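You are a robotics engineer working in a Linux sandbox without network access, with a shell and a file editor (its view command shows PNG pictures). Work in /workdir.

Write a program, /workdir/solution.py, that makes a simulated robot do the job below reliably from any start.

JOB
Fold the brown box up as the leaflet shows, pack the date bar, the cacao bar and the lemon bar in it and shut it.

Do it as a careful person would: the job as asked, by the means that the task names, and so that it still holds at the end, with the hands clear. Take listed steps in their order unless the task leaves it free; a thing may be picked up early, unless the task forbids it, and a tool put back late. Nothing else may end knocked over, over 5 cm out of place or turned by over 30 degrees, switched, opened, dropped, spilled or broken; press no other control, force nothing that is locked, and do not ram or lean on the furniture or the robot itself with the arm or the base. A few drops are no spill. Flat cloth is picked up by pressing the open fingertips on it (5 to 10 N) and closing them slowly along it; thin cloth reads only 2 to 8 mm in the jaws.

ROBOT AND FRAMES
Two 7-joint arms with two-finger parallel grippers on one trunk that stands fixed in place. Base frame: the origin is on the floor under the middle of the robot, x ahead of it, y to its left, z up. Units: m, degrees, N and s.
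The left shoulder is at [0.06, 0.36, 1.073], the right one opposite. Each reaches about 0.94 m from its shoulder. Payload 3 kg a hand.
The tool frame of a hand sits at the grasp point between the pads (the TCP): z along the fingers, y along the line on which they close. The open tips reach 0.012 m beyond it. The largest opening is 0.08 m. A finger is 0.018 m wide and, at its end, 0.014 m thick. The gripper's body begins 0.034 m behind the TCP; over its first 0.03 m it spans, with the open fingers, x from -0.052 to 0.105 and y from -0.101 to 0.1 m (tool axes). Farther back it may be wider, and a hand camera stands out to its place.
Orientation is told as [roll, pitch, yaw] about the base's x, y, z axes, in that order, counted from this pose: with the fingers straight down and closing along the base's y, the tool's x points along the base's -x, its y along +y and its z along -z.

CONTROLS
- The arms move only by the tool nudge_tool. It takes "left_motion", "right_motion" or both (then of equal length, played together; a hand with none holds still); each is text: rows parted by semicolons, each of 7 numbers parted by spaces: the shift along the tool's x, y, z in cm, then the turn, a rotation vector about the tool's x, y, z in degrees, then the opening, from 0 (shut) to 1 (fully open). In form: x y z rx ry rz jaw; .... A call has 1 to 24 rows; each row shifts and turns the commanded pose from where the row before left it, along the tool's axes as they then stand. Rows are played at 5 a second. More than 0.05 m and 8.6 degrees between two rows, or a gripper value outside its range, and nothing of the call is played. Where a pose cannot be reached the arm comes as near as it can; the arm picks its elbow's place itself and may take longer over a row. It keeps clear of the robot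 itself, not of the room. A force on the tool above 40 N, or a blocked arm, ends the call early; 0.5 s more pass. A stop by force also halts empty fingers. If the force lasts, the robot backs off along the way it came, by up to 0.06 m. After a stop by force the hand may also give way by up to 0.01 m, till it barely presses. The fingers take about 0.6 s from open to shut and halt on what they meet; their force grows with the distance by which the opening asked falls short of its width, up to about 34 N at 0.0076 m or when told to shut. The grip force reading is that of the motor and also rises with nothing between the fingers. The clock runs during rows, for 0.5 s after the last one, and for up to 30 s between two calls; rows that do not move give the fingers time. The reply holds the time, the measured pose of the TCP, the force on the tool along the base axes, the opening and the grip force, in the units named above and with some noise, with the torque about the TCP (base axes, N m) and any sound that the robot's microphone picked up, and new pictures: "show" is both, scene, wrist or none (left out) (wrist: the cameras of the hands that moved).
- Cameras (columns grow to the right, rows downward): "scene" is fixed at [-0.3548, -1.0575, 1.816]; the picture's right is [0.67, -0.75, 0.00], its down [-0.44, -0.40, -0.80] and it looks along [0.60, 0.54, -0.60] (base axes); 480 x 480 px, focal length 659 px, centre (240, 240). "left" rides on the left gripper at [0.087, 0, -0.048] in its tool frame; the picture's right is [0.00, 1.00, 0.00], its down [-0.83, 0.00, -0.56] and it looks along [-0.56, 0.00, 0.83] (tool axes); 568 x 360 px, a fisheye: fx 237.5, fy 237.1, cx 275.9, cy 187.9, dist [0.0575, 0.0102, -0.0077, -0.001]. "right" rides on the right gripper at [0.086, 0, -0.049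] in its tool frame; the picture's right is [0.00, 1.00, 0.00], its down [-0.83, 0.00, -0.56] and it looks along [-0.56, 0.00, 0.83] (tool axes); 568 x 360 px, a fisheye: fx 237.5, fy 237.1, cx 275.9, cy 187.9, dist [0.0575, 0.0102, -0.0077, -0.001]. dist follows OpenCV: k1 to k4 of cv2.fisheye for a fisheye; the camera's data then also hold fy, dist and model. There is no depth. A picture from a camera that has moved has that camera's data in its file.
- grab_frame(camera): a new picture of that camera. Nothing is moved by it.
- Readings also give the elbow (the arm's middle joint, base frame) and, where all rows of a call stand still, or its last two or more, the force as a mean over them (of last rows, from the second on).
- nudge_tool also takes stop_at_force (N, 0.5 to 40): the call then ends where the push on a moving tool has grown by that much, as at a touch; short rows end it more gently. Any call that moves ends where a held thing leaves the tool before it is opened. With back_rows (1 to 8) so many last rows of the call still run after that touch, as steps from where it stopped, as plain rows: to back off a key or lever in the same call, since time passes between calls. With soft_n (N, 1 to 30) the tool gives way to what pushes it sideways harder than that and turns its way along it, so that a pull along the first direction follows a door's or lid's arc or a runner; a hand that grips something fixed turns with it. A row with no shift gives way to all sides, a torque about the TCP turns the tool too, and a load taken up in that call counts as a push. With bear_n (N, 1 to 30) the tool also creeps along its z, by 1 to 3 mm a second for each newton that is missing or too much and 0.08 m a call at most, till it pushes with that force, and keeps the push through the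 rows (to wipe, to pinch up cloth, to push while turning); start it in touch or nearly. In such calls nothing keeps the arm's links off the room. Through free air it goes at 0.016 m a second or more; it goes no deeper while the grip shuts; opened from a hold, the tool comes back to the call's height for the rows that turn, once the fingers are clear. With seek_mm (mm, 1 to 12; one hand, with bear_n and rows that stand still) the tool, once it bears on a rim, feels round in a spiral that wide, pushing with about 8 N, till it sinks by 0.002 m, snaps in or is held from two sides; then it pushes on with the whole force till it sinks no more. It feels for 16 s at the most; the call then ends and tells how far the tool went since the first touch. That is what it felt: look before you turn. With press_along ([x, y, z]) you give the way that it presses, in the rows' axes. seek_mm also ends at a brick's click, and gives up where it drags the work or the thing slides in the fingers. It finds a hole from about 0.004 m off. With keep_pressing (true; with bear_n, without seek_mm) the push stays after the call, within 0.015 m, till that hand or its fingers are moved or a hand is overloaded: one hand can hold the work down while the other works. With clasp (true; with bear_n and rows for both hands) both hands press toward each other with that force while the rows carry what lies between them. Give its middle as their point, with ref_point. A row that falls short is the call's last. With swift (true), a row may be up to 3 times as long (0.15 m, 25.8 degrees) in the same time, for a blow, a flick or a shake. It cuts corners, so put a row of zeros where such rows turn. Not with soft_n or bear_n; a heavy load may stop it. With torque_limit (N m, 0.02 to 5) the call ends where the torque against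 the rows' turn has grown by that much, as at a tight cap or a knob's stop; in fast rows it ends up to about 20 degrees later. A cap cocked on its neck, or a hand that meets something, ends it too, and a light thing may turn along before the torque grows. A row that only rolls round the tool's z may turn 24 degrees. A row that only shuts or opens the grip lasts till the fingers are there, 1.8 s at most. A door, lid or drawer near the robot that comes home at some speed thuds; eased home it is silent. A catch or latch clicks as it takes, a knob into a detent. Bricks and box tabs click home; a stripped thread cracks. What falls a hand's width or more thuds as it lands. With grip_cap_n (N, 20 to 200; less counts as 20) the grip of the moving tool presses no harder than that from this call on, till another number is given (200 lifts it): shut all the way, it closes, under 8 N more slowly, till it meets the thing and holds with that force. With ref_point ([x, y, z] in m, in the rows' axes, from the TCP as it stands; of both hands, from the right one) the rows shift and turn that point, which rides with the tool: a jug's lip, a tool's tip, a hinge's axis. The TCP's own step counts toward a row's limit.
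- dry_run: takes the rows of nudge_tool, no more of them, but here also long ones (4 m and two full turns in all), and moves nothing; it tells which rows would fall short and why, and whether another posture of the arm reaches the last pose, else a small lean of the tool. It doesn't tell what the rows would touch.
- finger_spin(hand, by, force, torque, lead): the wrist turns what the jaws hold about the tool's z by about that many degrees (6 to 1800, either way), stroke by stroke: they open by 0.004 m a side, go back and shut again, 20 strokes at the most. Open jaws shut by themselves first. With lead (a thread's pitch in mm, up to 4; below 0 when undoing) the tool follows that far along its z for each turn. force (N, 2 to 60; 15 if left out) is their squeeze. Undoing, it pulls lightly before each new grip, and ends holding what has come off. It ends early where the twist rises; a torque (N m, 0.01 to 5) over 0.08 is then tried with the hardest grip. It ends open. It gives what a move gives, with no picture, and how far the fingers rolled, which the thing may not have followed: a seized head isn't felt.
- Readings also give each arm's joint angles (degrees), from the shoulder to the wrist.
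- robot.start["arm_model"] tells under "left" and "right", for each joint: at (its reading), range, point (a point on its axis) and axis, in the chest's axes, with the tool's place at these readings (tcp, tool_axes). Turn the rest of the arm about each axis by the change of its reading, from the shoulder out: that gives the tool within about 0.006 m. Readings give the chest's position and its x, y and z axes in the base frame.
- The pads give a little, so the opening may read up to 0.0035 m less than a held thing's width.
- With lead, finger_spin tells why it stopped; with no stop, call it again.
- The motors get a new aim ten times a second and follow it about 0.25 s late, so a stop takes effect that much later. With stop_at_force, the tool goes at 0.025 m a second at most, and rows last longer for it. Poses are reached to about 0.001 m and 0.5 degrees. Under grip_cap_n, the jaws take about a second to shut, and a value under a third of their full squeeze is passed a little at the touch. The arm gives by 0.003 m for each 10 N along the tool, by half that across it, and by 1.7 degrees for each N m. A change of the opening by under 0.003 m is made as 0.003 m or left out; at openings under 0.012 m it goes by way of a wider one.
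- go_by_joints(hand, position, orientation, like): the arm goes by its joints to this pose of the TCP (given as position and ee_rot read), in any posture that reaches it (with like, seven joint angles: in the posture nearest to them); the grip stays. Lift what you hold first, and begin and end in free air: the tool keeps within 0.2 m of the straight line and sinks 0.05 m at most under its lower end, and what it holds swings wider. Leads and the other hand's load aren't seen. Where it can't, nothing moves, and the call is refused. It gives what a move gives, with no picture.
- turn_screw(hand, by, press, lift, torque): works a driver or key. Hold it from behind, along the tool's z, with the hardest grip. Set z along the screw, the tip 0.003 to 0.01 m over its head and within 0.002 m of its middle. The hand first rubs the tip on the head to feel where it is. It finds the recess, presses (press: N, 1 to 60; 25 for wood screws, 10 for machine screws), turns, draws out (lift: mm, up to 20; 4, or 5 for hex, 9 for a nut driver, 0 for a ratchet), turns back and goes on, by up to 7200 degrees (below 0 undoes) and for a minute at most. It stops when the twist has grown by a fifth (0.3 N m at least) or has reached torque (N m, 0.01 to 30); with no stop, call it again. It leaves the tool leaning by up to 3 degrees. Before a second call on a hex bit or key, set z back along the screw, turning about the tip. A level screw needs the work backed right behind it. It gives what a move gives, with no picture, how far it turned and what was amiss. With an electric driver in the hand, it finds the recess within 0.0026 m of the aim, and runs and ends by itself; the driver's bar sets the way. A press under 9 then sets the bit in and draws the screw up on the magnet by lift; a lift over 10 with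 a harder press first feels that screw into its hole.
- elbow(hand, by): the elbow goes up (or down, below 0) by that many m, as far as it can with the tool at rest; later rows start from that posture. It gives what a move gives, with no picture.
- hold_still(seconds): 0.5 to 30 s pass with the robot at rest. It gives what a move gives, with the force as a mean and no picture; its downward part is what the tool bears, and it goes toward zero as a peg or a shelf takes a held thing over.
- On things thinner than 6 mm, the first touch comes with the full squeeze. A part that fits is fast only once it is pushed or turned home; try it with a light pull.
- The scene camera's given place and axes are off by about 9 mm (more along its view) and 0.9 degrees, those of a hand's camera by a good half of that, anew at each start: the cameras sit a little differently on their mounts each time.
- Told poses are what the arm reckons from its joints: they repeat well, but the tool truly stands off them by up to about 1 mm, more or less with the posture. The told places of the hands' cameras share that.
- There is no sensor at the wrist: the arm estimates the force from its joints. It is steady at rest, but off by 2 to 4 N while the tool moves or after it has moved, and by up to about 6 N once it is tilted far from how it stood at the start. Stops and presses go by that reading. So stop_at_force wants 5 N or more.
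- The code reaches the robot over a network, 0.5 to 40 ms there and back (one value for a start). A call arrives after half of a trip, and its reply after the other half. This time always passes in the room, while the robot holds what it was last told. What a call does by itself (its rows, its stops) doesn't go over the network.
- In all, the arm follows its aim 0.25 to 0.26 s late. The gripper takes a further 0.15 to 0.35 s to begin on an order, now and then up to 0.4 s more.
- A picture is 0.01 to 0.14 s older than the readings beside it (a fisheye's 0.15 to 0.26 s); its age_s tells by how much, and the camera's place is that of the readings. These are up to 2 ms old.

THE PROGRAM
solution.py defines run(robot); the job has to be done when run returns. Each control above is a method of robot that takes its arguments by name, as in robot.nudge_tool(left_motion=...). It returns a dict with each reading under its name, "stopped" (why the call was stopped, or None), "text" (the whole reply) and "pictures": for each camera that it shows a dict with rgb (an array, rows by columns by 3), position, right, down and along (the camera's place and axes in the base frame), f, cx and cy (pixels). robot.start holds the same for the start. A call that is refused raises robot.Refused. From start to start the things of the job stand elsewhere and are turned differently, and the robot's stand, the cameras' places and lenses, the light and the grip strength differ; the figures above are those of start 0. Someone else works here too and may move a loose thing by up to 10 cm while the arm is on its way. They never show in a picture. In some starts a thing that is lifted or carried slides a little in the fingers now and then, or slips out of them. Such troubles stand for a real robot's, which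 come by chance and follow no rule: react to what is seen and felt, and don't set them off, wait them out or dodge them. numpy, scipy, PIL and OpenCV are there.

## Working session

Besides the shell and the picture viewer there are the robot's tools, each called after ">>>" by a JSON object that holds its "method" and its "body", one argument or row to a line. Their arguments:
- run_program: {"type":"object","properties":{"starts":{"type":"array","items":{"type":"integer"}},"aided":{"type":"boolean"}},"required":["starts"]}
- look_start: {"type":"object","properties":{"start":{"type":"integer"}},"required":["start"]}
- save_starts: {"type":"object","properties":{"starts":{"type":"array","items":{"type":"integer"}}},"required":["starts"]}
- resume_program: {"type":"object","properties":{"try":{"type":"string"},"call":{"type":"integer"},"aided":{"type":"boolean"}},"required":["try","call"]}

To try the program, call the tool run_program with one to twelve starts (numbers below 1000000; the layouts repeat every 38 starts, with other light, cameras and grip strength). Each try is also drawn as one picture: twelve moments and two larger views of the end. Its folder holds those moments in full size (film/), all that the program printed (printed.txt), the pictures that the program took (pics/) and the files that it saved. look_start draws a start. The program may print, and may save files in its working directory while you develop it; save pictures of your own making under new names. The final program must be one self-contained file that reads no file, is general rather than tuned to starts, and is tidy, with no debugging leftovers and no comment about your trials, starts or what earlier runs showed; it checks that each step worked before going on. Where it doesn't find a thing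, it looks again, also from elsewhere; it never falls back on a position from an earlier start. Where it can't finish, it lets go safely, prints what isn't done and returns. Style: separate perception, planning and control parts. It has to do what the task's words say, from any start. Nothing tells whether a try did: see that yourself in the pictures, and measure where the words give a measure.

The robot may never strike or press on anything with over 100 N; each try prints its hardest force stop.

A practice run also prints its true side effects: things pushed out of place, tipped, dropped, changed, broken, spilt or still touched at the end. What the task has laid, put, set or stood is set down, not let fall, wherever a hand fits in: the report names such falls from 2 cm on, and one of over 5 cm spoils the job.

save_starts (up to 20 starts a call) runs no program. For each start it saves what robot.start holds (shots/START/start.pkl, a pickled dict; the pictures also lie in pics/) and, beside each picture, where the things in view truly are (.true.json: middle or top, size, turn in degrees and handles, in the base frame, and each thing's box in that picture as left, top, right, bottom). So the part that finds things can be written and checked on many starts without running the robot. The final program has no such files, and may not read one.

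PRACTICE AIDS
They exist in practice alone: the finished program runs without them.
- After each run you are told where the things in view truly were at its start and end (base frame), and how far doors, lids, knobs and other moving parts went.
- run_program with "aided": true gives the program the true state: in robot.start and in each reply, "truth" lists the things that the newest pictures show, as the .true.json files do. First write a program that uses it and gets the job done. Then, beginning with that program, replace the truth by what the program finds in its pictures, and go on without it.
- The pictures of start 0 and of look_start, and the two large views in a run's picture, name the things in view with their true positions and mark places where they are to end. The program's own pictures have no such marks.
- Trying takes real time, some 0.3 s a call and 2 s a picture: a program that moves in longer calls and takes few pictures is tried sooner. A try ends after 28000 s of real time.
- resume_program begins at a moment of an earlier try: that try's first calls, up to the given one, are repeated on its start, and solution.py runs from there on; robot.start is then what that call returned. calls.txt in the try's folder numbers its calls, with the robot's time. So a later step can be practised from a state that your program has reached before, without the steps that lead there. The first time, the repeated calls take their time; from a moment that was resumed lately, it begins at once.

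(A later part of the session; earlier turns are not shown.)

```bash
cd /workdir; cat dev/src/b_see.py
```

```text
# ---------------------------------------------------------------- perception
def blank():
    """Each panel's parent, a point and the direction of its hinge, and its outline when flat."""
    def strip(half, start, stop, end_half=None):
        return [(-half, start), (half, start), (end_half or half, stop), (-(end_half or half), stop)]

    top, inner, lid = WALL_Y + WALL_L, WALL_Y + WALL_L + TOP_L, WALL_Y + BACK_L
    panels = {
        "base": (None, (0, 0), (1, 0), strip(SIDE_X, -WALL_Y, WALL_Y)),
        "front wall": ("base", (0, -WALL_Y), (-1, 0), strip(SIDE_X, -WALL_Y, -top)),
        "wall top": ("front wall", (0, -top), (-1, 0), strip(78.5, -top, -inner)),
        "inner wall": ("wall top", (0, -inner), (-1, 0), strip(78.5, -inner, -inner - INNER_L, 75.5)),
        "back wall": ("base", (0, WALL_Y), (1, 0), strip(SIDE_X, WALL_Y, lid)),
        "lid": ("back wall", (0, lid), (1, 0), strip(WING_X, lid, FLAP_Y)),
        "flap": ("lid", (0, FLAP_Y), (1, 0), strip(73, FLAP_Y, FLAP_Y + FLAP_L, 61)),
    }
    for side, name in SIDES.items():
        def mirrored(outline, end=1):
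            return [(side * x, end * y) for x, y in outline]

        rim = SIDE_X + SIDE_L
        outline = [(SIDE_X, -EAR_Y), (rim, -EAR_Y), (rim, EAR_Y), (SIDE_X, EAR_Y)]
        panels[name + " side"] = (("base", (side * SIDE_X, 0), (0, -side), mirrored(outline)))
        for end, reach in ((-1, 123), (1, 118)):
            outline = [(84.7, EAR_Y), (123, EAR_Y), (123, reach - 20), (113, reach), (84.7, reach)]
            panels[ear_name(side, end)] = (name + " side", (0, end * EAR_Y), (end, 0), mirrored(outline, end))
        outline = [(WING_X, 121), (86, 123.5), (95, 131), (105, 145), (113, 159), (113, 228), (WING_X, 240)]
        panels[name + " wing"] = ("lid", (side * WING_X, 0), (0, -side), mirrored(outline))
    return panels


def ear_name(side, end):
    return "%s %s ear" % (SIDES[side], "back" if end > 0 else "front")


def slab(outline, low, high):
    return np.array([(x, y, z) for z in (low, high) for x, y in outline], float)


PANELS = {name: (parent, np.append(pivot, 0), np.append(axis, 0), slab(outline, -CARD / 2, CARD / 2))
          for name, (parent, pivot, axis, outline) in blank().items()}


def plates(place, bends):
    """The corners of every panel of a box at that place with its creases bent so."""
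    frames, corners = {None: (place.axes, np.append(place.xy, CARD / 2))}, []
    for name, (parent, pivot, axis, shape) in PANELS.items():
        axes, origin = frames[parent]
        if bends.get(name):
            bend = turn(bends[name] * axis)
            axes, origin = axes @ bend, origin + axes @ (pivot - bend @ pivot)
        frames[name] = axes, origin
        corners.append(shape @ axes.T + origin)
    return corners


def block(place, half_width, half_length, low, high):
    return place.world(slab(list(product((-half_width, half_width), (-half_length, half_length))), low, high))


def bar_block(place):
    return block(place, BAR_W / 2, BAR_L / 2, 0, BAR_H)


class Chart:
    """A grid of square cells on the table; x runs along its columns and y along its rows."""

    def __init__(self, low, high, cell):
        self.low, self.cell = np.array(low, float), cell
        x, y = np.meshgrid(*(np.arange(a, b + cell / 2, cell) for a, b in zip(low, high)))
        self.points = np.dstack([x, y, 0 * x])

    def paint(self, shapes, grow=0.0):
        """The cells that the hulls of the given sets of points cover."""
        image = np.zeros(self.points.shape[:2], np.uint8)
        for shape in shapes:
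            cells = np.clip((shape[:, :2] - self.low) / self.cell, -2000, 2000)
            cv2.fillConvexPoly(image, cv2.convexHull(np.round(cells * 16).astype(np.int32)), 1, shift=4)
        return self.distance(image) <= grow if grow else image > 0

    def distance(self, marked):
        return cv2.distanceTransform((marked == 0).astype(np.uint8), cv2.DIST_L2, 5) * self.cell

    def read(self, image, points):
        cells = np.round((points[..., :2] - self.low) / self.cell).astype(int)
        return image[np.clip(cells[..., 1], 0, image.shape[0] - 1), np.clip(cells[..., 0], 0, image.shape[1] - 1)]


class View:
    """One picture of a hand's fisheye camera."""

    def __init__(self, picture, mount):
        self.focal = np.array([picture["f"], picture["fy"]])
        self.centre = np.array([picture["cx"], picture["cy"]])
        self.angles = np.linspace(0, 1.45, 300)
        self.radii = self.angles * np.polyval([*picture["dist"][::-1], 1], self.angles ** 2)
        self.told_position = np.array(picture["position"]) * 1000 - [0, 0, TABLE_Z]
        self.told_axes = np.array([picture[key] for key in ("right", "down", "along")])
        self.remount(mount)
        self.rgb = picture["rgb"].astype(np.float32)
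        logs = np.log(cv2.GaussianBlur(self.rgb, (0, 0), 0.9) + 2)
        self.white = logs.min(axis=2)
        self.tint = logs[..., :2] - logs[..., 1:]
        spots = (np.dstack(np.meshgrid(*map(np.arange, self.white.shape[::-1]))) - self.centre) / self.focal
        # The rim of the lens and the part with the hand's own fingers tell nothing.
        self.valid = ((np.linalg.norm(spots, axis=2) < 1.15) & (spots[..., 1] < 0.23)).astype(np.float32)
        self.evidence = {}

    def remount(self, error):
        """Allow for a camera that sits shifted and turned on its mount."""
        self.position = self.told_position + error[:3] @ self.told_axes
        self.axes = turn(error[3:]) @ self.told_axes

    def classify(self, card_tint):
        """Score every pixel from -1 to 1 for each kind of surface, by its tint against that of the card."""
        red, yellow = np.moveaxis(self.tint - card_tint, 2, 0)
        hue = red - 0.3 * yellow
        bright = self.rgb.max(axis=2) > 248
        glare = bright & (self.rgb.min(axis=2) > 170)
        table = np.min([(-0.035 - hue) / 0.02, (hue + 0.15) / 0.02, (0.1 - yellow) / 0.05], axis=0)
        margins = {
            "card": [(0.045 - hue) / 0.02, (hue + 0.042) / 0.02, (yellow + 0.1) / 0.05, (0.5 - yellow) / 0.05],
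            "table": [np.maximum(glare, table)],
            "date": [(red - 0.5 * yellow - 0.14) / 0.12],
            "cacao": [(-red - yellow - 0.52) / 0.15, 1 - 2 * glare],
            "lemon": [(yellow - 0.12) / 0.15, (-0.025 - hue) / 0.04, np.maximum(bright, (red + 0.1) / 0.05)],
        }
        for kind, margin in margins.items():
            self.evidence[kind] = (np.clip(np.min(margin, axis=0), -1, 1) * self.valid).astype(np.float32)

    def pixels(self, points):
        seen = (points - self.position) @ self.axes.T
        off = np.linalg.norm(seen[..., :2], axis=-1, keepdims=True) + 1e-9
        radius = np.interp(np.arctan2(off, seen[..., 2:]), self.angles, self.radii, right=9)
        return self.centre + self.focal * radius * seen[..., :2] / off

    def rays(self, pixels):
        """Lines of sight in the camera's own axes."""
        spots = (pixels - self.centre) / self.focal
        off = np.linalg.norm(spots, axis=-1, keepdims=True) + 1e-9
        angle = np.interp(off, self.radii, self.angles)
        return np.concatenate([np.sin(angle) * spots / off, np.cos(angle)], axis=-1)

    def cast(self, points):
        """Where the lines of sight through the points meet the table's plane."""
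        sight = points - self.position
        return self.position - sight * self.position[2] / np.minimum(sight[..., 2:], -1e-3)

    def sample(self, image, points):
        return remap(image, self.pixels(points))


def remap(image, pixels):
    return cv2.remap(image, pixels.astype(np.float32), None, cv2.INTER_LINEAR)


def best_match(layers, chart, templates, centre, spread):
    """Slide sets of templates over charted layers; gives the best score near the centre, its place and its key."""
    best = (-np.inf, None, None)
    near = np.abs(chart.points[..., :2] - centre).max(axis=2) <= spread
    for key, kernels in templates:
        scores = sum(cv2.filter2D(layer, -1, kernel.astype(np.float32), borderType=cv2.BORDER_CONSTANT)
                     for layer, kernel in zip(layers, kernels))
        cell = np.unravel_index(np.where(near, scores, -np.inf).argmax(), scores.shape)
        if scores[cell] > best[0]:
            best = (scores[cell], chart.points[cell][:2], key)
    return best


def rough_box(view, guess, bends, yaws, spread):
    """The place within `spread` of the guess where the box's outline covers the card best."""
    cell, size = 5.0, 360.0
    chart = Chart(guess.xy - size - spread, guess.xy + size + spread, cell)
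    frame = Chart(guess.xy - size, guess.xy + size, cell)

    def template(yaw):
        inside = frame.paint(map(view.cast, plates(Place(*guess.xy, yaw), bends)))
        return yaw, [2.0 * inside - (frame.distance(inside) < 20)]

    card = view.sample(view.evidence["card"], chart.points)
    _, xy, yaw = best_match([card], chart, map(template, yaws), guess.xy, spread)
    return Place(*xy, yaw)


def best_shape(view, place, shapes):
    """The set of bends that covers the card best; the first one where the picture hardly tells."""
    chart = Chart(place.xy - 380, place.xy + 380, 2.0)
    card = view.sample(view.evidence["card"], chart.points)
    areas = [card[chart.paint(map(view.cast, plates(place, bends)))].sum() * chart.cell ** 2 for bends in shapes]
    areas[0] += 150
    debug("areas", np.round(np.array(areas) - areas[0])) #dbg
    return shapes[np.argmax(areas)]


def trace(view, solids, reach):
    """Follow the outline of the solids and find the card's border within `reach` pixels of it.

    Gives the numbers of the corners between which each find lies, the lines of sight to the finds,
    and how many points of the outline were in view.
    """
    flat = view.cast(np.vstack(solids))
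    firsts = np.cumsum([0] + [len(solid) for solid in solids])
    hulls = [a + cv2.convexHull(flat[a:b, :2].astype(np.float32), returnPoints=False)[:, 0]
             for a, b in zip(firsts, firsts[1:])]
    ends, spots, normals, borders = [], [], [], []
    for hull in hulls:
        lines = []
        for a, b in zip(hull, np.roll(hull, -1)):
            length = np.linalg.norm(flat[b] - flat[a]) + 1e-9
            normal = np.cross(flat[b] - flat[a], [0, 0, 1]) / length
            lines.append([*normal[:2], -normal @ flat[a]])
            for offset in np.arange(3, min(length, 400) - 3, 4):
                ends.append((a, b))
                spots.append(flat[a] + (flat[b] - flat[a]) * offset / length)
                normals.append(normal)
        borders.append(np.array(lines))
    ends, spots, normals = map(np.array, (ends, spots, normals))
    beyond = spots[:, None] + normals[:, None] * np.array([[0.3], [4.0], [8.0]])
    bare = np.all([(beyond[..., :2] @ lines[:, :2].T + lines[:, 2]).max(axis=2).min(axis=1) > 0
                   for lines in borders], axis=0)
    ends, spots, normals = ends[bare], spots[bare], normals[bare]

    at = view.pixels(spots)
    along = view.pixels(spots + np.cross([0, 0, 1], normals)) - at
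    outward = along[:, ::-1] * [1, -1] / (np.linalg.norm(along, axis=1, keepdims=True) + 1e-9)
    outward *= np.sign(np.sum(outward * (view.pixels(spots + normals) - at), axis=1, keepdims=True))
    steps = np.arange(-reach - 4, reach + 4.25, 0.5)
    tracks = at[:, None] + steps[:, None] * outward[:, None]
    seen = remap(view.valid, tracks).min(axis=1) > 0.99
    drop = cv2.filter2D(remap(view.evidence["card"], tracks), -1, np.sign(np.arange(7.0, -8, -1))[None] / 14)[:, 8:-8]
    rough = steps[8:-8][(drop - 0.015 * np.abs(steps[8:-8])).argmax(axis=1)]
    slope = np.linalg.norm(cv2.filter2D(remap(view.rgb, tracks), -1, np.array([[-1.0, -1, 0, 1, 1]])), axis=2)
    weights = (slope * (np.abs(steps - rough[:, None]) < 2.3)) ** 4 + 1e-9
    found = at + outward * (weights @ steps / weights.sum(axis=1))[:, None]
    good = seen & (drop.max(axis=1) > 0.45)
    return ends[good], view.rays(found[good]), seen.sum()


def fit_box(views, place, bends, mounts=()):
    """Fit the box's place and bends to its outline in the views.

    `mounts` lists groups of views of one camera each, whose mount is then fitted too. Gives the place,
    the bends, the mounts and, for each view, the share of the outline that lies on the card's border.
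    """
    names = [name for name in PANELS if name != "base"]
    prior = np.r_[place.xy, place.yaw, [bends.get(name, 0.0) for name in names], np.zeros(6 * len(mounts))]
    creases = [6.0 if bends.get(name) else 0.7 for name in names]
    play = np.r_[100, 100, 30, creases, [4, 4, 7, 0.5, 0.5, 0.5] * len(mounts)]

    def unpack(values):
        errors = values[3 + len(names):].reshape(-1, 6)
        for group, error in zip(mounts, errors):
            for view in group:
                view.remount(error)
        return Place(*values[:3]), dict(zip(names, values[3:])), errors

    def misses(values, traces):
        corners = np.vstack(plates(*unpack(values)[:2]))
        for view, (ends, rays, _) in zip(views, traces):
            normals = np.cross(corners[ends[:, 0]] - view.position, corners[ends[:, 1]] - view.position)
            yield view.focal[0] * np.sum(normals * (rays @ view.axes), axis=1) / np.linalg.norm(normals, axis=1)

    values = prior
    for reach in (16, 9, 5, 3, 2) if mounts else (12, 7, 3, 2):
        solids = plates(*unpack(values)[:2])
        traces = [trace(view, solids, reach) for view in views]
        for _ in range(2):
            miss = np.concatenate([*misses(values, traces)])
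            nudged = [np.concatenate([*misses(values + 1e-3 * row, traces)]) for row in np.diag(play)]
            slopes = (np.array(nudged) - miss).T / 1e-3
            change = np.zeros(len(values))
            for _ in range(8):
                weights = 0.5 / (1 + ((miss + slopes @ change) / (reach / 4)) ** 2)
                normal = slopes.T @ (weights[:, None] * slopes) + np.eye(len(values))
                change = -np.linalg.solve(normal, slopes.T @ (weights * miss) + (values - prior) / play)
            values = values + change * play
    shares = [np.sum(np.abs(miss) < 1.2) / max(count, 100)
              for miss, (_, _, count) in zip(misses(values, traces), traces)]
    return (*unpack(values), shares)


def typical_tint(view, points, saturated=False):
    """The median tint at those points; with `saturated`, of the more deeply coloured kind among them."""
    tints = view.sample(view.tint, points)[view.sample(view.valid, points) > 0.99]
    if saturated and len(tints):
        depth = tints.sum(axis=1)
        tints = tints[depth >= np.mean(np.percentile(depth, [15, 85]))]
    return np.median(tints, axis=0) if len(tints) else np.zeros(2)


def table_edge(views):
    """How far ahead the table begins, or None."""
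    chart = Chart((380, -450), (680, 450), 1.0)
    votes = 0
    for view in views:
        table, card = (view.sample(view.evidence[kind], chart.points) for kind in ("table", "card"))
        kinds = (table > 0) - 1.0 * (np.maximum(table, card) < -0.3)
        rise = cv2.filter2D(kinds, -1, np.sign(np.arange(-15.0, 16))[None] / 30)
        votes = votes + np.sum(rise.clip(0) ** 3, axis=0)
    debug("edge votes", votes.max().round()) #dbg
    return chart.points[0, votes.argmax(), 0] if votes.max() > 40 else None


def match_bar(view, name, guess, cell, yaws):
    """The score and the place near the guess of a bar, which has a white label in a wrapper of its colour."""
    chart, frame = (Chart(guess.xy - size, guess.xy + size, cell) for size in (130, 90))

    def template(yaw):
        bar = Place(*guess.xy, guess.yaw + yaw)
        body, wrapper, label = (frame.paint([view.cast(corners)]) for corners in (
            bar_block(bar), block(bar, BAR_W / 2, WRAPPER_L / 2, 0, BAR_H), block(bar, 12, 23, BAR_H, BAR_H)))
        around = (frame.distance(body) < 7) & ~body
        rim, rest, label, around = (part / part.sum() for part in (wrapper & ~label, body & ~label, label, around))
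        return bar.yaw, [rim - (label + around) / 2, 0.7 * (label - rim), 0.3 * (around - rest)]

    images = view.evidence[name].clip(0), view.white, view.evidence["table"].clip(0)
    layers = [view.sample(image, chart.points) for image in images]
    score, xy, yaw = best_match(layers, chart, map(template, yaws), guess.xy, 36)
    return score, Place(*xy, yaw)


def bar_candidates(view, name, edge):
    """The score and the place of each thing in the view that looks like the bar with that wrapper."""
    def colour_at(points, kind=name):
        return view.sample(view.evidence[kind].clip(0), points + [0, 0, BAR_H])

    chart = Chart((edge, -350), (1020, 400), 2.5)
    colour = cv2.GaussianBlur(colour_at(chart.points), (0, 0), 7)
    for _ in range(4):
        seed = chart.points[np.unravel_index(colour.argmax(), colour.shape)]
        if colour.max() < 0.025:
            break
        colour[np.linalg.norm(chart.points - seed, axis=2) < 55] = 0
        _, place = match_bar(view, name, Place(*seed[:2], 0), 2.5, range(0, 180, 10))
        score, place = match_bar(view, name, place, 1.0, np.arange(-9, 9.1, 1.5))
        wrapper = place.world(Chart((-19, -22), (19, 22), 1.0).points)
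        shares = {kind: colour_at(wrapper, kind).mean() for kind in BAR_NAMES}
        whole = view.sample(view.valid, bar_block(place)[None]).min() > 0.99
        if whole and score > 0.5: debug(name[0], round(float(score), 2), round(float(shares[name]), 2), place) #dbg
        if whole and score > 0.7 and shares[name] > 0.06 and max(shares, key=shares.get) == name:
            yield score, place


def bare_table(view, chart):
    """The cells where the view shows plain table top."""
    grey = cv2.GaussianBlur(view.white, (0, 0), 0.8)
    sharp = np.hypot(*np.gradient(grey)) > 0.035
    plain = (view.evidence["table"] > 0) & (cv2.dilate(sharp.astype(np.uint8), np.ones((3, 3))) == 0)
    return view.sample(plain.astype(np.float32), chart.points) > 0.5


class Scene:
    """What the cameras have told of the table so far."""

    def __init__(self):
        self.mounts = {hand: np.zeros(6) for hand in HANDS}
        self.tints = {}
        self.box = None
        self.bends = {}
        self.fitted = {}
        self.edge = None
        self.bars = {}
        self.loose = list(BAR_NAMES)
        self.chart = Chart((400, -450), (1100, 450), 3.0)
        self.clutter = None

    def view(self, hand, picture):
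        view = View(picture, self.mounts[hand])
        if hand in self.tints:
            view.classify(self.tints[hand])
        return view

    def find_blank(self, view):
        """Find the flat box in a view of the right hand, taking it for the deepest colour on the table ahead."""
        ahead = view.position[:2] + (230, 0)
        region = Chart(ahead - (120, 200), ahead + (130, 200), 5).points
        self.tints["right"] = typical_tint(view, region, saturated=True)
        view.classify(self.tints["right"])
        self.box = Place(*ahead, 0)
        return self.find_box(view, near=False, least=0.5)

    def calibrate(self, views):
        """Fit both cameras' colours and mounts to views of the flat box, and find the table's edge."""
        card = self.box.world(Chart((-60, -130), (60, 220), 5).points)
        for hand, group in views.items():
            self.tints[hand] = np.median([typical_tint(view, card) for view in group], axis=0)
            for view in group:
                view.classify(self.tints[hand])
        groups = [views[hand] for hand in HANDS]
        every = sum(groups, [])
        box, _, mounts, shares = fit_box(every, self.box, {}, groups)
        self.edge = table_edge(every)
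        debug("CAL", np.round(shares, 2), np.round(mounts, 1).tolist(), box, self.edge) #dbg
        if min(shares) < 0.6 or self.edge is None:
            return False
        self.box, self.mounts = box, dict(zip(HANDS, mounts))
        return True

    def find_box(self, view, outcomes=({},), near=True, least=0.72):
        """Find the box, and which of the outcomes (changes to its bends) has come about."""
        shapes = [{**self.bends, **outcome} for outcome in outcomes]
        searches = [(np.arange(-30, 31, 5), 130)] * near + [(np.arange(-180, 180, 6), 260)]
        for turns, spread in searches:
            for shape in shapes:
                place = rough_box(view, self.box, shape, self.box.yaw + turns, spread)
                place = rough_box(view, place, shape, place.yaw + np.arange(-4, 5, 2), 25)
                place = fit_box([view], place, shape)[0]
                bends = best_shape(view, place, shapes)
                place, fitted, _, (share,) = fit_box([view], place, bends)
                debug("share %.2f" % share) #dbg
                if share > least:
                    self.box, self.bends, self.fitted = place, bends, fitted
                    return True
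        return False

    def shows(self, outcome):
        return all(self.bends.get(name) == bend and self.fitted[name] > bend - 9 for name, bend in outcome.items())

    def find_bar(self, views, name):
        candidates = [found for view in views for found in bar_candidates(view, name, self.edge)]
        if candidates:
            self.bars[name] = max(candidates, key=lambda found: found[0])[1]
        return bool(candidates)

    def chart_clutter(self, views):
        """Mark all that none of the views shows to be bare table, a bar or the box."""
        chart = self.chart
        free = chart.points[..., 0] < self.edge + 12
        for view in views:
            known = [bar_block(bar) for bar in self.bars.values()] + plates(self.box, self.bends)
            free |= bare_table(view, chart) | chart.paint(map(view.cast, known), 10)
        marked = cv2.morphologyEx((~free).astype(np.uint8), cv2.MORPH_OPEN, np.ones((2, 2)))
        _, labels, stats, _ = cv2.connectedComponentsWithStats(marked)
        marked[stats[labels, cv2.CC_STAT_AREA] < 25] = 0
        self.clutter = chart.distance(chart.distance(marked) > 36) > 36
```

```bash
cd /workdir; cat dev/src/c_plan.py
```

```text
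# ------------------------------------------------------------------ planning
# A waypoint is [x, y, z of the TCP, yaw, lean about x, lean about y, opening].
YAW_MIDDLE = {"left": -85.0, "right": 65.0}
LEFT_SHOULDER = np.array([60.0, 360.0, 333.0])
TIP = (0, 0, 12)
CAMERA = (87, 0, -48)
INNER_CORNER = (-8.5, 0, 11.5)
OUTER_CORNER = (7.5, 0, 12)
PRESS = 9.0
ALOFT = 195.0
ROLL_X = -18.0
BAR_OPEN, BAR_SHUT = 50.0, 29.5
BAR_LIFTS = (24.0, 52.5)
PORCH = (0, -170)
CLUTTER_H = 158.0
MARGINS = (4, 1, -3)


def attitude(way):
    return turn([way[4], way[5], 0]) @ turn([0, 0, way[3]]) @ DOWN


def waypoint(hand, place, at, facing, lean=0.0, toward=None, jaw=0.0, part=TIP):
    """Put `part` of the tool at `at`, the camera side facing one way and the wrist leaning another."""
    yaw = wrap(place.yaw + facing - 180, YAW_MIDDLE[hand])
    tilt = lean * unit(place.yaw + (facing if toward is None else toward) + 90)
    way = np.array([0, 0, 0, yaw, *tilt, jaw], float)
    way[:3] = place.world(at) - attitude(way) @ part
    return way


def raised(way, by):
    return way + [0, 0, by, 0, 0, 0, 0]


def shifted(way, place, by):
    return way + np.r_[place.axes @ by, np.zeros(4)]


def with_jaw(way, jaw):
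    return np.append(way[:6], jaw)


def subdivide(start, path, step, spin):
    """Waypoints through the path that lie no more than a step and a spin apart."""
    ways = []
    for goal in path:
        change = goal - start
        n = int(np.ceil(max(np.linalg.norm(change[:3]) / step, 1.05 * np.linalg.norm(change[3:6]) / spin, 1e-3)))
        ways += [with_jaw(start + change * (i + 1) / n, goal[6]) for i in range(n)]
        start = goal
    return ways


def overlook(hand, at, facing, lean=22.0, height=290.0):
    """The hand's camera above a point; the more the wrist leans away from it, the more steeply it looks down."""
    return waypoint(hand, ROOM, (min(at[0], 630), at[1], height), facing, lean, facing + 180, 56, CAMERA)


def vantages(shift):
    """Three poses from which the left hand sees the table beside the box."""
    return [overlook("left", np.add(at, shift), facing, lean, 330)
            for at, facing, lean in (((570, 0), 195, 0), ((590, 150), 170, 0), ((630, 80), 180, -14))]


def nearest_bar(scene, depth=np.inf):
    """How far to the right the loose bars reach that lie within `depth` of the table's edge."""
    corners = [bar_block(bar) for name, bar in scene.bars.items() if name in scene.loose]
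    return min([points[:, 1].min() for points in corners if points[:, 0].min() < scene.edge + depth], default=0.0)


def lane(scene):
    """The y at which the box can be worked on clear of the bars."""
    return min(-200.0, nearest_bar(scene) - 150, nearest_bar(scene, 160) - 200)


def near_side(box):
    """The side of the flat box that faces the robot, and the spot along it at which to lift it."""
    side = 1 if box.axes[0, 0] < 0 else -1
    return side, side * np.interp(wrap(box.yaw, 0, 180), [-30, 0, 20], [10, -35, -48])


def station(scene, name):
    """Where the box has to lie for a step, so that the panel in question overhangs the table's edge."""
    edge, y = scene.edge, lane(scene)
    square = 180 * round(scene.box.yaw / 180)
    flat = Place(0, 0, np.clip(scene.box.yaw, square - 30, square + 30))
    side, along = near_side(flat)
    rim, room = flat.world((side * 119, along)), 190 if side > 0 else 300
    return {
        "side": Place(edge - 36 - rim[0], min(-200, nearest_bar(scene) - room), flat.yaw),
        "front": Place(min(edge + 6, 530), y, 270),
        "roll": Place(edge + 98, min(-188, nearest_bar(scene) - 135), 165),
        "lid": Place(edge + 180, y, 90),
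        "pack": Place(min(edge + 78, 603), min(-145, nearest_bar(scene, 220) - 115), 163),
    }[name]


def outcomes_of(crease, *bends):
    """The bends at which a crease may come to rest, the wanted one first."""
    return [{crease: bend} for bend in bends]


def hold_down(hand, box, at, facing, lean, skew=0.0):
    """Shut fingers bearing on flat card."""
    toward = facing + np.degrees(np.arctan2(skew, lean))
    corner = (7.5, -13 * np.sign(skew), 12)
    return waypoint(hand, box, (*at, CARD - PRESS), facing, np.hypot(lean, skew), toward, part=corner)


def ease_down(hold):
    return [raised(hold, z) for z in np.arange(PRESS + 3, -1, -3)]


def fold_path(hand, box, hinge, outward, length, stop, end_lean, skew=0.0):
    """Get under an overhanging panel, carry it round and crease it flat on its parent."""
    def way(uz, lean):
        at = hinge + uz[0] * unit(outward)
        toward = outward + np.degrees(np.arctan2(skew, lean))
        corner = (-8.5, -13 * np.sign(skew), 11.5)
        return waypoint(hand, box, (*at, uz[1]), outward, np.hypot(lean, skew), toward, part=corner)

    def face(angle, radius, push=0.0):
        return radius * unit(angle) + (CARD / 2 - push) * unit(angle - 90) + [0, CARD / 2]

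    ramp = 30.0
    below = 12 * unit(270 - ramp)
    enter = [way((length + 9, 15), ramp), way((length + 9, -15), ramp), way((length - 5, -15), ramp)]
    lift = [way(face(a, length) + below, ramp) for a in range(0, 61, 12)]
    over = []
    for a in np.linspace(60, stop, round((stop - 60) / 15) + 1)[1:]:
        share = (a - 60) / (stop - 60)
        radius = length + np.interp(a, [120, 180], [-12, 2] if length > 40 else [-11, 8])
        push = np.interp(a, [60, 135, 165, 180], [1, 4, 3, 4] if length > 40 else [1, 4, 2, -3])
        over.append(way(face(a, radius, push), ramp + (end_lean - ramp) * share))
    if stop > 90:
        leave = [face(a, length - 8) for a in (150, 120, 90) if a < stop] + [(length - 2, length + 12)]
    else:
        leave = [face(55, length - 8), (length, length / 2), (length + 5, length)]
    return enter, lift, over, [way(uz, end_lean) for uz in leave]


def astride(hand, box, side, at, lean, jaw, back=0.0, spin=0.0):
    """Jaws across a side wall that leans outward, ready for a spin; `at` is (inward, along the box, up the wall)."""
    facing = wrap(box.yaw + 90 + spin / 2, 235, 180) - box.yaw - spin / 2
    point = turn([0, side * lean, 0]) @ [-side * at[0], at[1], at[2]] + [side * SIDE_X, 0, CARD / 2]
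    return waypoint(hand, box, point, facing, np.hypot(lean, back), np.degrees(np.arctan2(back, side * lean)), jaw)


def ear_path(hand, box, side, end):
    """Sweep an ear round with one finger, then pinch it flat on the side wall."""
    def way(inward, along, lean, jaw=44.0, up=22.0):
        return astride(hand, box, side, (inward, end * (EAR_Y - along), up), lean, jaw)

    enter = [way(-68, -38, 6, up=60), way(-68, -38, 6, up=24)]
    sweep = [way(*p) for p in ((-34, -40, 8), (-15, -32, 11), (-3, -15, 14), (1, 5, 14), (1, 24, 14))]
    pinch = [way(1, 24, 14, 0)] * 4
    leave = [way(1, 24, 14)] * 3 + [way(3, 0, 14), way(3, -22, 14), way(3, -22, 14, up=60)]
    return enter, sweep, pinch, leave


def slide_path(grip, box, route):
    """The waypoints of a hand that takes the box along the route."""
    path, last = [], box
    for goal in route:
        n = int(max(abs(goal.yaw - last.yaw) / 7.5, np.linalg.norm(goal.xy - last.xy) / 15)) + 1
        for share in np.arange(1, n + 1) / n:
            place = Place(*(last.xy + (goal.xy - last.xy) * share), last.yaw + (goal.yaw - last.yaw) * share)
            spin = place.yaw - box.yaw
            tilt = turn([0, 0, spin])[:2, :2] @ grip[4:6]
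            path.append(np.r_[place.world(box.local(grip[:3])), grip[3] + spin, tilt, grip[6]])
        last = goal
    return path


def side_grip(hand, box, side, end, lean=18.0, jaw=50.0, up=20.0):
    """A hold on a side wall near one end, the wrist leaning out past that end."""
    return astride(hand, box, side, (0, end * 42, up), lean, jaw, end * 12)


def roll_path(box, creased):
    """Push the front wall upright, turn the inner wall over its top and fork it down inside.

    A wall that is already creased at its top stands less high, so the fingers then pass lower.
    """
    jaw = 31.0
    inward = np.sign(attitude(waypoint("left", box, (0, 0, 0), 0))[:, 1] @ box.axes[:, 1])

    def way(uz, lean, across, opening=jaw):
        height = min(uz[1], 0.3 * uz[1] + 38.5) if creased else uz[1]
        return waypoint("left", box, (ROLL_X, -WALL_Y - uz[0], height), 0, lean, -90, opening, (0, inward * across, 12))

    back = jaw / 2 + 13.5
    enter = way((102, 37), 10, back)
    lift = [way(uz, lean, back) for uz, lean in (((84, 38), 12), ((72, 44), 17), ((58, 56), 27))]
    lift += [way(uz, 32, back) for uz in ((44, 66), (30, 73), (15, 77), (1, 78))]
    over = [way(uz, lean, back) for uz, lean in (((-14, 77), 32), ((-26, 73), 32), ((-36, 65), 31), ((-42, 54), 30))]
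    over.append(way((0.5, 30), 25, -jaw / 2))
    down = [way((0.5, z), lean, -jaw / 2) for z, lean in ((27, 18), (23, 9), (19, 0), (7, 0))]
    pinch = way((-TOP_L / 2, 8), 0, 0, 0)
    return enter, lift, over, down, pinch


def lid_face(hinge, angle, radius):
    """A point of the lid's outer face, behind and above the foot of the back wall."""
    return np.array([0, CARD / 2 + hinge]) + radius * unit(angle) + CARD / 2 * unit(angle - 90)


def back_path(box, x, start):
    """Get under the end of the lid and bring it upright together with the back wall."""
    def way(uz):
        return waypoint("right", box, (x, WALL_Y + uz[0], uz[1]), 90, 30, part=INNER_CORNER)

    length, below = BACK_L + LID_L, 14 * unit(240)
    first = lid_face(0, start, length) + below
    enter = [way((length + 24, 60)), way((length + 24, 30)), way((length + 14, first[1])), way(first)]
    lift = [way(lid_face(0, a, length) + below) for a in np.linspace(start, 55, 6)]
    lift += [way(lid_face(0, a, length - 16)) for a in (65, 77, 90)]
    leave = [way(lid_face(0, a, length - 16)) for a in (75, 60)]
    leave += [way(lid_face(0, a, length) + below) for a in (45, 30, 20)]
    return enter, lift, leave + [way((length + 20, 60))]


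def on_lid(box, at, lean, across):
    """The right hand, open along the box, with a point of its front finger at `at` (behind the back wall, up)."""
    facing, jaw = 0, 57.0
    ahead = -np.sign(attitude(waypoint("right", box, (0, 0, 0), facing))[:, 1] @ box.axes[:, 1])
    part = (0, ahead * (jaw / 2 + across), 12)
    return waypoint("right", box, (0, WALL_Y + at[0], at[1]), facing, lean, 90, jaw, part)


def lid_path(box, start):
    """Raise the back wall by the end of the lid, then bring the lid over till the rear finger backs the wall."""
    length, below = BACK_L + LID_L, 10 * unit(261)
    first = lid_face(0, start, length) + below
    enter = [on_lid(box, first + step, 30, 13) for step in ((22, 25), (22, 0), (8, 0))]
    lift = [on_lid(box, lid_face(0, a, length) + below, 30, 13) for a in np.linspace(start, 60, 4)]
    lift += [on_lid(box, lid_face(0, a, length - 16), 30, 13) for a in (70, 80, 90)]
    lift += [on_lid(box, lid_face(BACK_L, 180 - gape, radius), 32, 13) for gape, radius in ((75, 104), (60, 88))]
    lower = [on_lid(box, lid_face(BACK_L, 180 - gape, radius), 34, 13)
             for gape, radius in ((48, 72), (40, 65), (33, 63))]
    return enter, lift, lower + [over_lid(box, a) for a in (27, 22)]


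def over_lid(box, gape, push=2.5):
    """One finger on the nearly shut lid, the other behind the back wall."""
    lean, radius = (np.interp(gape, [0, 10, 22, 27], v) for v in ([15, 25, 34, 34], [53, 52, 51.5, 51]))
    return raised(on_lid(box, lid_face(BACK_L, 180 - gape, radius), lean, 0), -push)


def at_flap(box, gape, bend, radius=20.0):
    """The left hand on the flap while that is bent by `bend` on a lid that stands open by `gape`."""
    angle = 180 - gape + bend
    y, z = [WALL_Y, CARD / 2 + BACK_L] + LID_L * unit(180 - gape) + radius * unit(angle) + CARD / 2 * unit(angle - 90)
    return waypoint("left", box, (0, y, z), 270, 22, part=INNER_CORNER)


def on_front(box):
    """The left hand bearing on the top of the front wall."""
    return waypoint("left", box, (0, -69, 46.5 - PRESS + 3), 270, 34, part=OUTER_CORNER)


def hand_points(jaw):
    """Points on the hand that face the table, in the tool's axes."""
    fingers = [(x, side * (jaw / 2 + y), z) for side in SIDES for x in (-9, 0, 9)
               for y, z in ((0, 12), (7, 12), (14, 12), (20, -4), (26, -22))]
    body = [(side * x, y, z) for side in SIDES for y in range(-100, 101, 10) for x, z in ((18, -31), (31, -85))]
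    camera = [(x, side * 17, -44) for side in SIDES for x in range(-55, 116, 10)]
    wrist = [(*55 * unit(angle), z) for angle in range(0, 360, 20) for z in (-100, -160)]
    return np.array(fingers + body + camera + wrist)


def wrist_joint(way):
    """The middle of the left arm's wrist joint in this pose, and its axis, which points to the forearm's side."""
    along = attitude(way)[:, 2]
    arm = way[:3] - 207 * along - LEFT_SHOULDER
    across = arm - (arm @ along) * along
    across /= np.linalg.norm(across)
    return way[:3] - 207 * along - 88 * across, np.cross(across, along)


def within_reach(way, spare):
    """Whether the left arm can take this pose without stretching or twisting to its ends."""
    arm = wrist_joint(way)[0] - LEFT_SHOULDER
    twist = way[3] + 180 - np.degrees(np.arctan2(arm[1], arm[0]))
    return np.linalg.norm(arm) < 708 - spare and spare - 5 < twist < 275 - spare


class Relief:
    """How high things stand around one bar, each taken to be wider than it is by a margin."""

    def __init__(self, scene, name, margin):
        self.chart, self.margin = scene.chart, margin
        self.heights = CLUTTER_H * (self.chart.distance(scene.clutter) < 6 + margin)
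        bars = [bar_block(bar) for key, bar in scene.bars.items() if key != name]
        for solid in bars + plates(scene.box, scene.bends):
            self.heights = np.maximum(self.heights, self.chart.paint([solid], max(margin, 1)) * (solid[:, 2].max() + 1))

    def overlap(self, points):
        return np.sum(points[..., 2] < self.chart.read(self.heights, points))

    def admits(self, path):
        """Whether the left hand can go along the path, which keeps one attitude and opening."""
        if not all(within_reach(way, self.margin) for way in path):
            return False
        points = hand_points(path[0][6]) @ attitude(path[0]).T
        middle, axis = wrist_joint(path[0])
        housing = middle - path[0][:3] + np.outer(np.arange(-50, 131, 20), axis) - [0, 0, 48]
        points = np.vstack([points, housing])
        return not any(self.overlap(way[:3] + points) for way in [path[0], *subdivide(path[0], path[1:], 12, 8)])


def pick_path(relief, bar, box):
    """A grasp across the bar and a low way from there to the front of the box, or None."""
    for lift in BAR_LIFTS:
        for facing in wrap(bar.yaw + 90, 110, 180) + np.array([0, 180]):
            grasp = waypoint("left", ROOM, (*bar.xy, 5), facing, jaw=BAR_OPEN)
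            porch = waypoint("left", ROOM, (*box.world(PORCH), 5 + lift), facing, jaw=BAR_OPEN)
            path = [grasp, raised(grasp, lift), porch]
            load, route = bar_points(bar) - grasp[:3], subdivide(path[1], [porch], 12, 8)
            if relief.admits(path) and not any(relief.overlap(way[:3] + load) for way in route):
                return path
    return None


def bar_points(bar):
    return bar.world([(x, y, 0) for x in np.linspace(-BAR_W, BAR_W, 5) / 2 for y in np.linspace(-BAR_L, BAR_L, 11) / 2])


def presses(bar):
    """Poses in which the lowest corner of a fingertip bears on the bar's top, the surest first."""
    spots = [(0, 0)] + [(x, y) for x in (0, -9, 9) for y in (-31, 31)]
    choices = product((0, 70), spots, (12, 20, 28, 35, 41), range(90, 271, 18), range(-30, 270, 15))
    for jaw, at, lean, toward, facing in choices:
        way = waypoint("left", ROOM, bar.world((*at, BAR_H - 3)), facing, lean, toward, jaw, (0, 0, 0))
        corners = np.array([(x, side * (jaw / 2 + 13), 12) for x in (-8, 8) for side in SIDES]) @ attitude(way).T
        yield shifted(way, ROOM, -corners[corners[:, 2].argmin()])


def free_spots(scene, name, margin):
    """The shifts, the shortest first, that slide a bar freely to where it can be grasped."""
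    bar, tight, wide = scene.bars[name], Relief(scene, name, margin), Relief(scene, name, margin + 8)
    shifts = Chart((-300, -300), (300, 300), 15.0).points.reshape(-1, 3)
    points = bar_points(bar)
    for shift in shifts[np.argsort(np.linalg.norm(shifts, axis=1))[1:]]:
        spot = Place(*bar.xy + shift[:2], bar.yaw)
        if spot.xy[0] < scene.edge + 55 or wide.overlap(points + shift):
            continue
        rubs = max(tight.overlap(points + shift * share) for share in np.linspace(0, 1, 12)) > tight.overlap(points)
        if not rubs and pick_path(wide, spot, scene.box):
            yield shift


def pull_path(scene, name, margin):
    """A way to draw a bar by its top to where it can be grasped: the first pose and the shift, or None."""
    relief = Relief(scene, name, margin)
    shifts = list(islice(free_spots(scene, name, margin), 40))
    for press in presses(scene.bars[name]):
        if relief.admits([press, raised(press, 60)]):
            for shift in shifts:
                if relief.admits([press, shifted(press, ROOM, shift)]):
                    return press, shift
    return None


def next_move(scene):
    """The first loose bar that can be got at, and either the path that takes it or the pull that frees it.

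    A bar that lies askew in the box has to be put right before any other.
    """
    inside = np.abs(scene.box.local(scene.bars[scene.loose[0]].xy)).max() < SIDE_X
    for margin, name in product(MARGINS, scene.loose[:1] if inside else scene.loose):
        pick = pick_path(Relief(scene, name, MARGINS[0]), scene.bars[name], scene.box)
        pull = None if pick else pull_path(scene, name, margin)
        if pick or pull:
            return name, pick, pull
    raise Trouble("the %s bar cannot be reached" % scene.loose[0])


def in_box(box, x, jaw, lift=0.0):
    """The left hand at the height at which it sets a bar on the box's floor."""
    return waypoint("left", box, (x, 2, CARD + 5.5 + lift), 270, jaw=jaw)


def berth(scene, name):
    """Where across the box a bar lies, or None unless it lies lengthwise within it."""
    bar = scene.bars[name]
    x, y = scene.box.local(bar.xy)
    return x if abs(x) < 66 and abs(y) < 24 and abs(wrap(bar.yaw - scene.box.yaw, 0, 180)) < 15 else None
```

```bash
cd /workdir; cat dev/src/d_ctrl.py; cat dev/src/z_dev.py
```

```text
# ------------------------------------------------------------------- control
class Arms:
    """Plays waypoints and keeps track of the commanded poses."""

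    def __init__(self, robot):
        self.robot = robot
        self.reply = robot.start
        self.postures = {hand: robot.start[hand + "_joint angles"] for hand in HANDS}
        self.aim = {hand: self.measured(hand) for hand in HANDS}
        self.strayed = set()
        self.clicks = 0

    def measured(self, hand):
        axes = Rotation.from_euler("xyz", self.reply[hand + "_ee_rot"], degrees=True).as_matrix()
        swing = np.cross([0, 0, 1], axes[:, 2])
        swing *= np.degrees(np.arccos(min(1.0, axes[2, 2]))) / max(np.linalg.norm(swing), 1e-9)
        twist = turn(-swing) @ axes
        yaw = wrap(np.degrees(np.arctan2(twist[1, 0], twist[0, 0])), YAW_MIDDLE[hand])
        position = np.array(self.reply[hand + "_position"]) * 1000 - [0, 0, TABLE_Z]
        return np.array([*position, yaw, *swing[:2], min(80.0, self.opening(hand))])

    def opening(self, hand):
        return self.reply[hand + "_opening"] * 1000

    def holds(self, hand, thinnest, thickest):
        return thinnest < self.opening(hand) < thickest and self.reply[hand + "_grip_force"] > 1.5

    def twisted(self, hand):
        """Whether the arm has drifted into a posture with its shoulder turned over."""
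        return abs(self.reply[hand + "_joint angles"][2]) > 70

    def settle(self, hand):
        """Count on from where the hand truly is."""
        self.aim[hand] = with_jaw(self.measured(hand), self.aim[hand][6])

    def play(self, paths, step=40.0, spin=8.0, carrying=False, **options):
        """Move each hand through its waypoints, all starting together."""
        rows = {hand: subdivide(self.aim[hand], path, step, spin) for hand, path in paths.items()}
        count = max(map(len, rows.values()))
        rows = {hand: ways + ways[-1:] * (count - len(ways)) for hand, ways in rows.items()}
        for first in range(0, count, 24):
            text = self.nudge({hand: ways[first:first + 24] for hand, ways in rows.items()}, options)
            if self.reply["stopped"]:
                if carrying or "held thing" not in text:
                    raise Halt(self.reply["stopped"])
                # Card that gives in the jaws is reported as lost, so the rest is still played.
                done = min(first + int(re.search(r"stopped in row (\d+)", text)[1]), count - 1)
                self.play({hand: ways[done:] for hand, ways in rows.items()}, step, spin, **options)
                return
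        if self.strayed & set(paths):
            raise Halt("a pose is out of reach")

    def nudge(self, rows, options):
        motions = {hand + "_motion": ";".join(map(self.row, [self.aim[hand]] + ways, ways))
                   for hand, ways in rows.items()}
        try:
            self.reply = self.robot.nudge_tool(**motions, **options)
        except self.robot.Refused as refusal:
            raise Halt(str(refusal)) from refusal
        debug_reply(self) #dbg
        text = self.reply["text"]
        self.clicks += text.count("click")
        for hand, ways in rows.items():
            self.aim[hand] = ways[-1]
            if self.reply["stopped"]:
                self.settle(hand)
            miss = self.measured(hand) - self.aim[hand]
            self.strayed.discard(hand)
            if hand + " hand out of reach" in text and max(np.linalg.norm(miss[:3]), 2 * np.linalg.norm(miss[3:6])) > 8:
                self.strayed.add(hand)
        return text

    @staticmethod
    def row(start, goal):
        axes = attitude(start)
        spin = Rotation.from_matrix(axes.T @ attitude(goal)).as_rotvec(degrees=True)
        return " ".join("%.4f" % v for v in (*(axes.T @ (goal - start)[:3] / 10), *spin, goal[6] / 80))

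    def lower(self, hand, goal, slack):
        """Come down gently; a touch within `slack` of the goal counts as there."""
        try:
            self.play({hand: [goal]}, 10, stop_at_force=8)
        except Halt:
            if hand in self.strayed or self.aim[hand][2] > goal[2] + slack:
                raise

    def least_order(self, hand, opening):
        """The least opening to ask for that sets the jaws, which go in whole steps, where this one does.

        Asked for nearly the width that they hold, they may shut with their full force. Tried in free air.
        """
        way = self.aim[hand]

        def reached(order):
            self.play({hand: [with_jaw(way, order)] * 3})
            reading = self.opening(hand)
            self.play({hand: [way] * 3})
            return reading

        step = reached(opening)
        for less in (0.5, 0.25, 0.125):
            if reached(opening - less) > step - 0.5:
                opening -= less
        debug("JAW", step, opening) #dbg
        return opening

    def retreat(self, hand):
        """Open what is held and draw back along the fingers, whatever they meet."""
        start = self.aim[hand]
        if self.holds(hand, 1.2, 80):
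            start = with_jaw(start, min(80, self.opening(hand) + 12))
        back = shifted(start, ROOM, -np.clip(110 - start[2], 0, 70) * attitude(start)[:, 2])
        for path in ([start] * 5, [back], [raised(back, max(0, 250 - back[2]))]):
            try:
                self.play({hand: path}, 20, grip_cap_n=200)
            except Halt:
                continue

    def unwind(self, hand, goal):
        """Go by the joints to a pose in free air, in a posture like the first one."""
        orientation = Rotation.from_matrix(attitude(goal) @ DOWN).as_euler("xyz", degrees=True)
        position = (goal[:3] + [0, 0, TABLE_Z]) / 1000
        try:
            self.reply = self.robot.go_by_joints(hand=hand, position=position.tolist(),
                                                 orientation=orientation.tolist(), like=list(self.postures[hand]))
        except self.robot.Refused:
            debug("UNWIND REFUSED", hand) #dbg
            return
        debug("UNWOUND", hand, self.reply[hand + "_joint angles"]) #dbg
        self.strayed.discard(hand)




FIRST, LAST = 0, 99
STATE = None
VERB = 1
import pickle, base64, sys, time
TRUTH = {}; NOTES = []
Place.__repr__ = lambda self: "(%.1f, %.1f, %.1f deg)" % (*self.xy, self.yaw)
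def local(robot): return type(robot).__name__ == 'Sim'
import builtins
LOG = None
def print(*a): builtins.print(*a, file=LOG or sys.stdout, flush=True)
def debug(*a): NOTES.append(' '.join(str(x) for x in a))
def flush():
    if NOTES and VERB: print('      .', ' ; '.join(NOTES)[:900])
    NOTES.clear()
def debug_halt(): print('  > HALT', sys.exc_info()[1])
def take(T):
    for k in [k for k in TRUTH if k.startswith('brown box ')]: del TRUTH[k]
    for t in T: TRUTH[t['name']] = t
def true_place(n):
    b = TRUTH.get(n)
    return b and Place(b['centre'][0] * 1000, b['centre'][1] * 1000, b['yaw'])
def short(k): return ''.join(w[0] for w in k.replace('lid ', '').split())
def debug_reply(arms):
    if LOG: JOINTS.write('%.1f %s\n' % (arms.reply['t'], ' '.join('%g' % v for k in ('_joint angles', '_contact_force') for h in HANDS for v in arms.reply[h + k]))); JOINTS.flush()
    for ln in arms.reply['text'].split('\n'):
        if not ln.startswith(('stops so far', 't:', 'left_', 'right_', 'chest', 'left joints', 'right joints')): print('  >', ln[:200])
def debug_look(job):
    s = job.scene; t = true_place('brown box'); out = '    LOOK t %.0f %s' % (job.arms.reply['t'], s.box)
    if t: out += ' err(%.1f %.1f %.1f)' % (*(s.box.xy - t.xy), wrap(s.box.yaw - t.yaw))
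    for k, v in s.bends.items():
        n = TRUTH.get('brown box ' + {'flap': 'lid flap'}.get(k, k.replace('wing', 'lid wing')))
        if abs(s.fitted[k] - v) > 4 or n and abs(n['now'] - v) > 4: out += ' %s=%.0f/%.0f/%s' % (short(k), v, s.fitted[k], n and round(n['now']))
    print(out); flush()
def debug_bars(job):
    out = '    BARS'
    for n, b in job.scene.bars.items():
        t = true_place(n + ' bar'); out += ' %s%s' % (n[0], b)
        if t: out += 'e(%.1f %.1f %.0f)' % (*(b.xy - t.xy), wrap(b.yaw - t.yaw, 0, 180))
    print(out); flush()
def report(job, tag, cam=None):
    a = job.arms; out = '%-9s t %.1f' % (tag, a.reply['t'])
    for h in HANDS:
        e = a.measured(h) - a.aim[h]; f = a.reply[h + '_contact_force']
        out += ' | %s e(%.1f %.1f %.1f) F(%.1f %.1f %.1f) w%.1f g%.0f' % (h[0], *e[:3], *f, a.opening(h), a.reply[h + '_grip_force']) + (' q' + ','.join('%.0f' % v for v in a.reply[h + '_joint angles']) if VERB > 1 else '')
    if VERB: print(out)
    if local(a.robot): a.robot.note(tag)
    if cam and VERB > 2:
        T = a.robot.truth() if local(a.robot) else a.robot.grab_frame(camera=cam).get('truth', [])
        b = true_place('brown box') if take(T) is None else 0
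        print('    SEE', b, ' '.join('%s=%.0f' % (short(t['name'][10:]), t['now']) for t in T if abs(t.get('now', 0)) > 1))
class Tap:
    def __init__(self, robot): self.r = robot; self.calls = 0
    def __getattr__(self, k):
        f = getattr(self.r, k)
        if k in ('start', 'Refused') or not callable(f): return f
        def call(*a, **kw):
            self.calls += 1; r = f(*a, **kw)
            if k == 'grab_frame': take(r.get('truth', []))
            return r
        return call
def run(robot):
    global LOG, JOINTS
    if not local(robot): LOG = open('log.txt', 'w'); JOINTS = open('joints.txt', 'w')
    job = Job(robot); job.robot = Tap(robot); take(robot.start.get('truth', []))
    state = robot.saved if local(robot) else STATE and pickle.loads(base64.b64decode(STATE))
    def pack():
        s = dict(job.scene.__dict__); s.pop('chart'); s['clutter'] = None
        s['box'] = s['box'] and (*s['box'].xy, s['box'].yaw); s['bars'] = {n: (*b.xy, b.yaw) for n, b in s['bars'].items()}
        return pickle.loads(pickle.dumps((job.arms.aim, job.arms.postures, s)))
    if state:
        job.arms.aim, job.arms.postures, s = state; s['box'] = s['box'] and Place(*s['box']); s['bars'] = {n: Place(*b) for n, b in s['bars'].items()}; job.scene.__dict__.update(s)
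    for k, (what, step) in enumerate(job.steps() + [('end', lambda: job.step_aside('right'))]):
        if FIRST <= k <= LAST + 1:
            if local(robot): robot.stage(k, what, pack())
            else: pickle.dump(pack(), open('state_%d.pkl' % k, 'wb'))
            if k > LAST: break
            print('==', k, what, 't', job.arms.reply['t'])
            try: step()
            except Trouble as e: flush(); print('TROUBLE', e); builtins.print('TROUBLE', k, e); job.let_go(); return
            flush()
```

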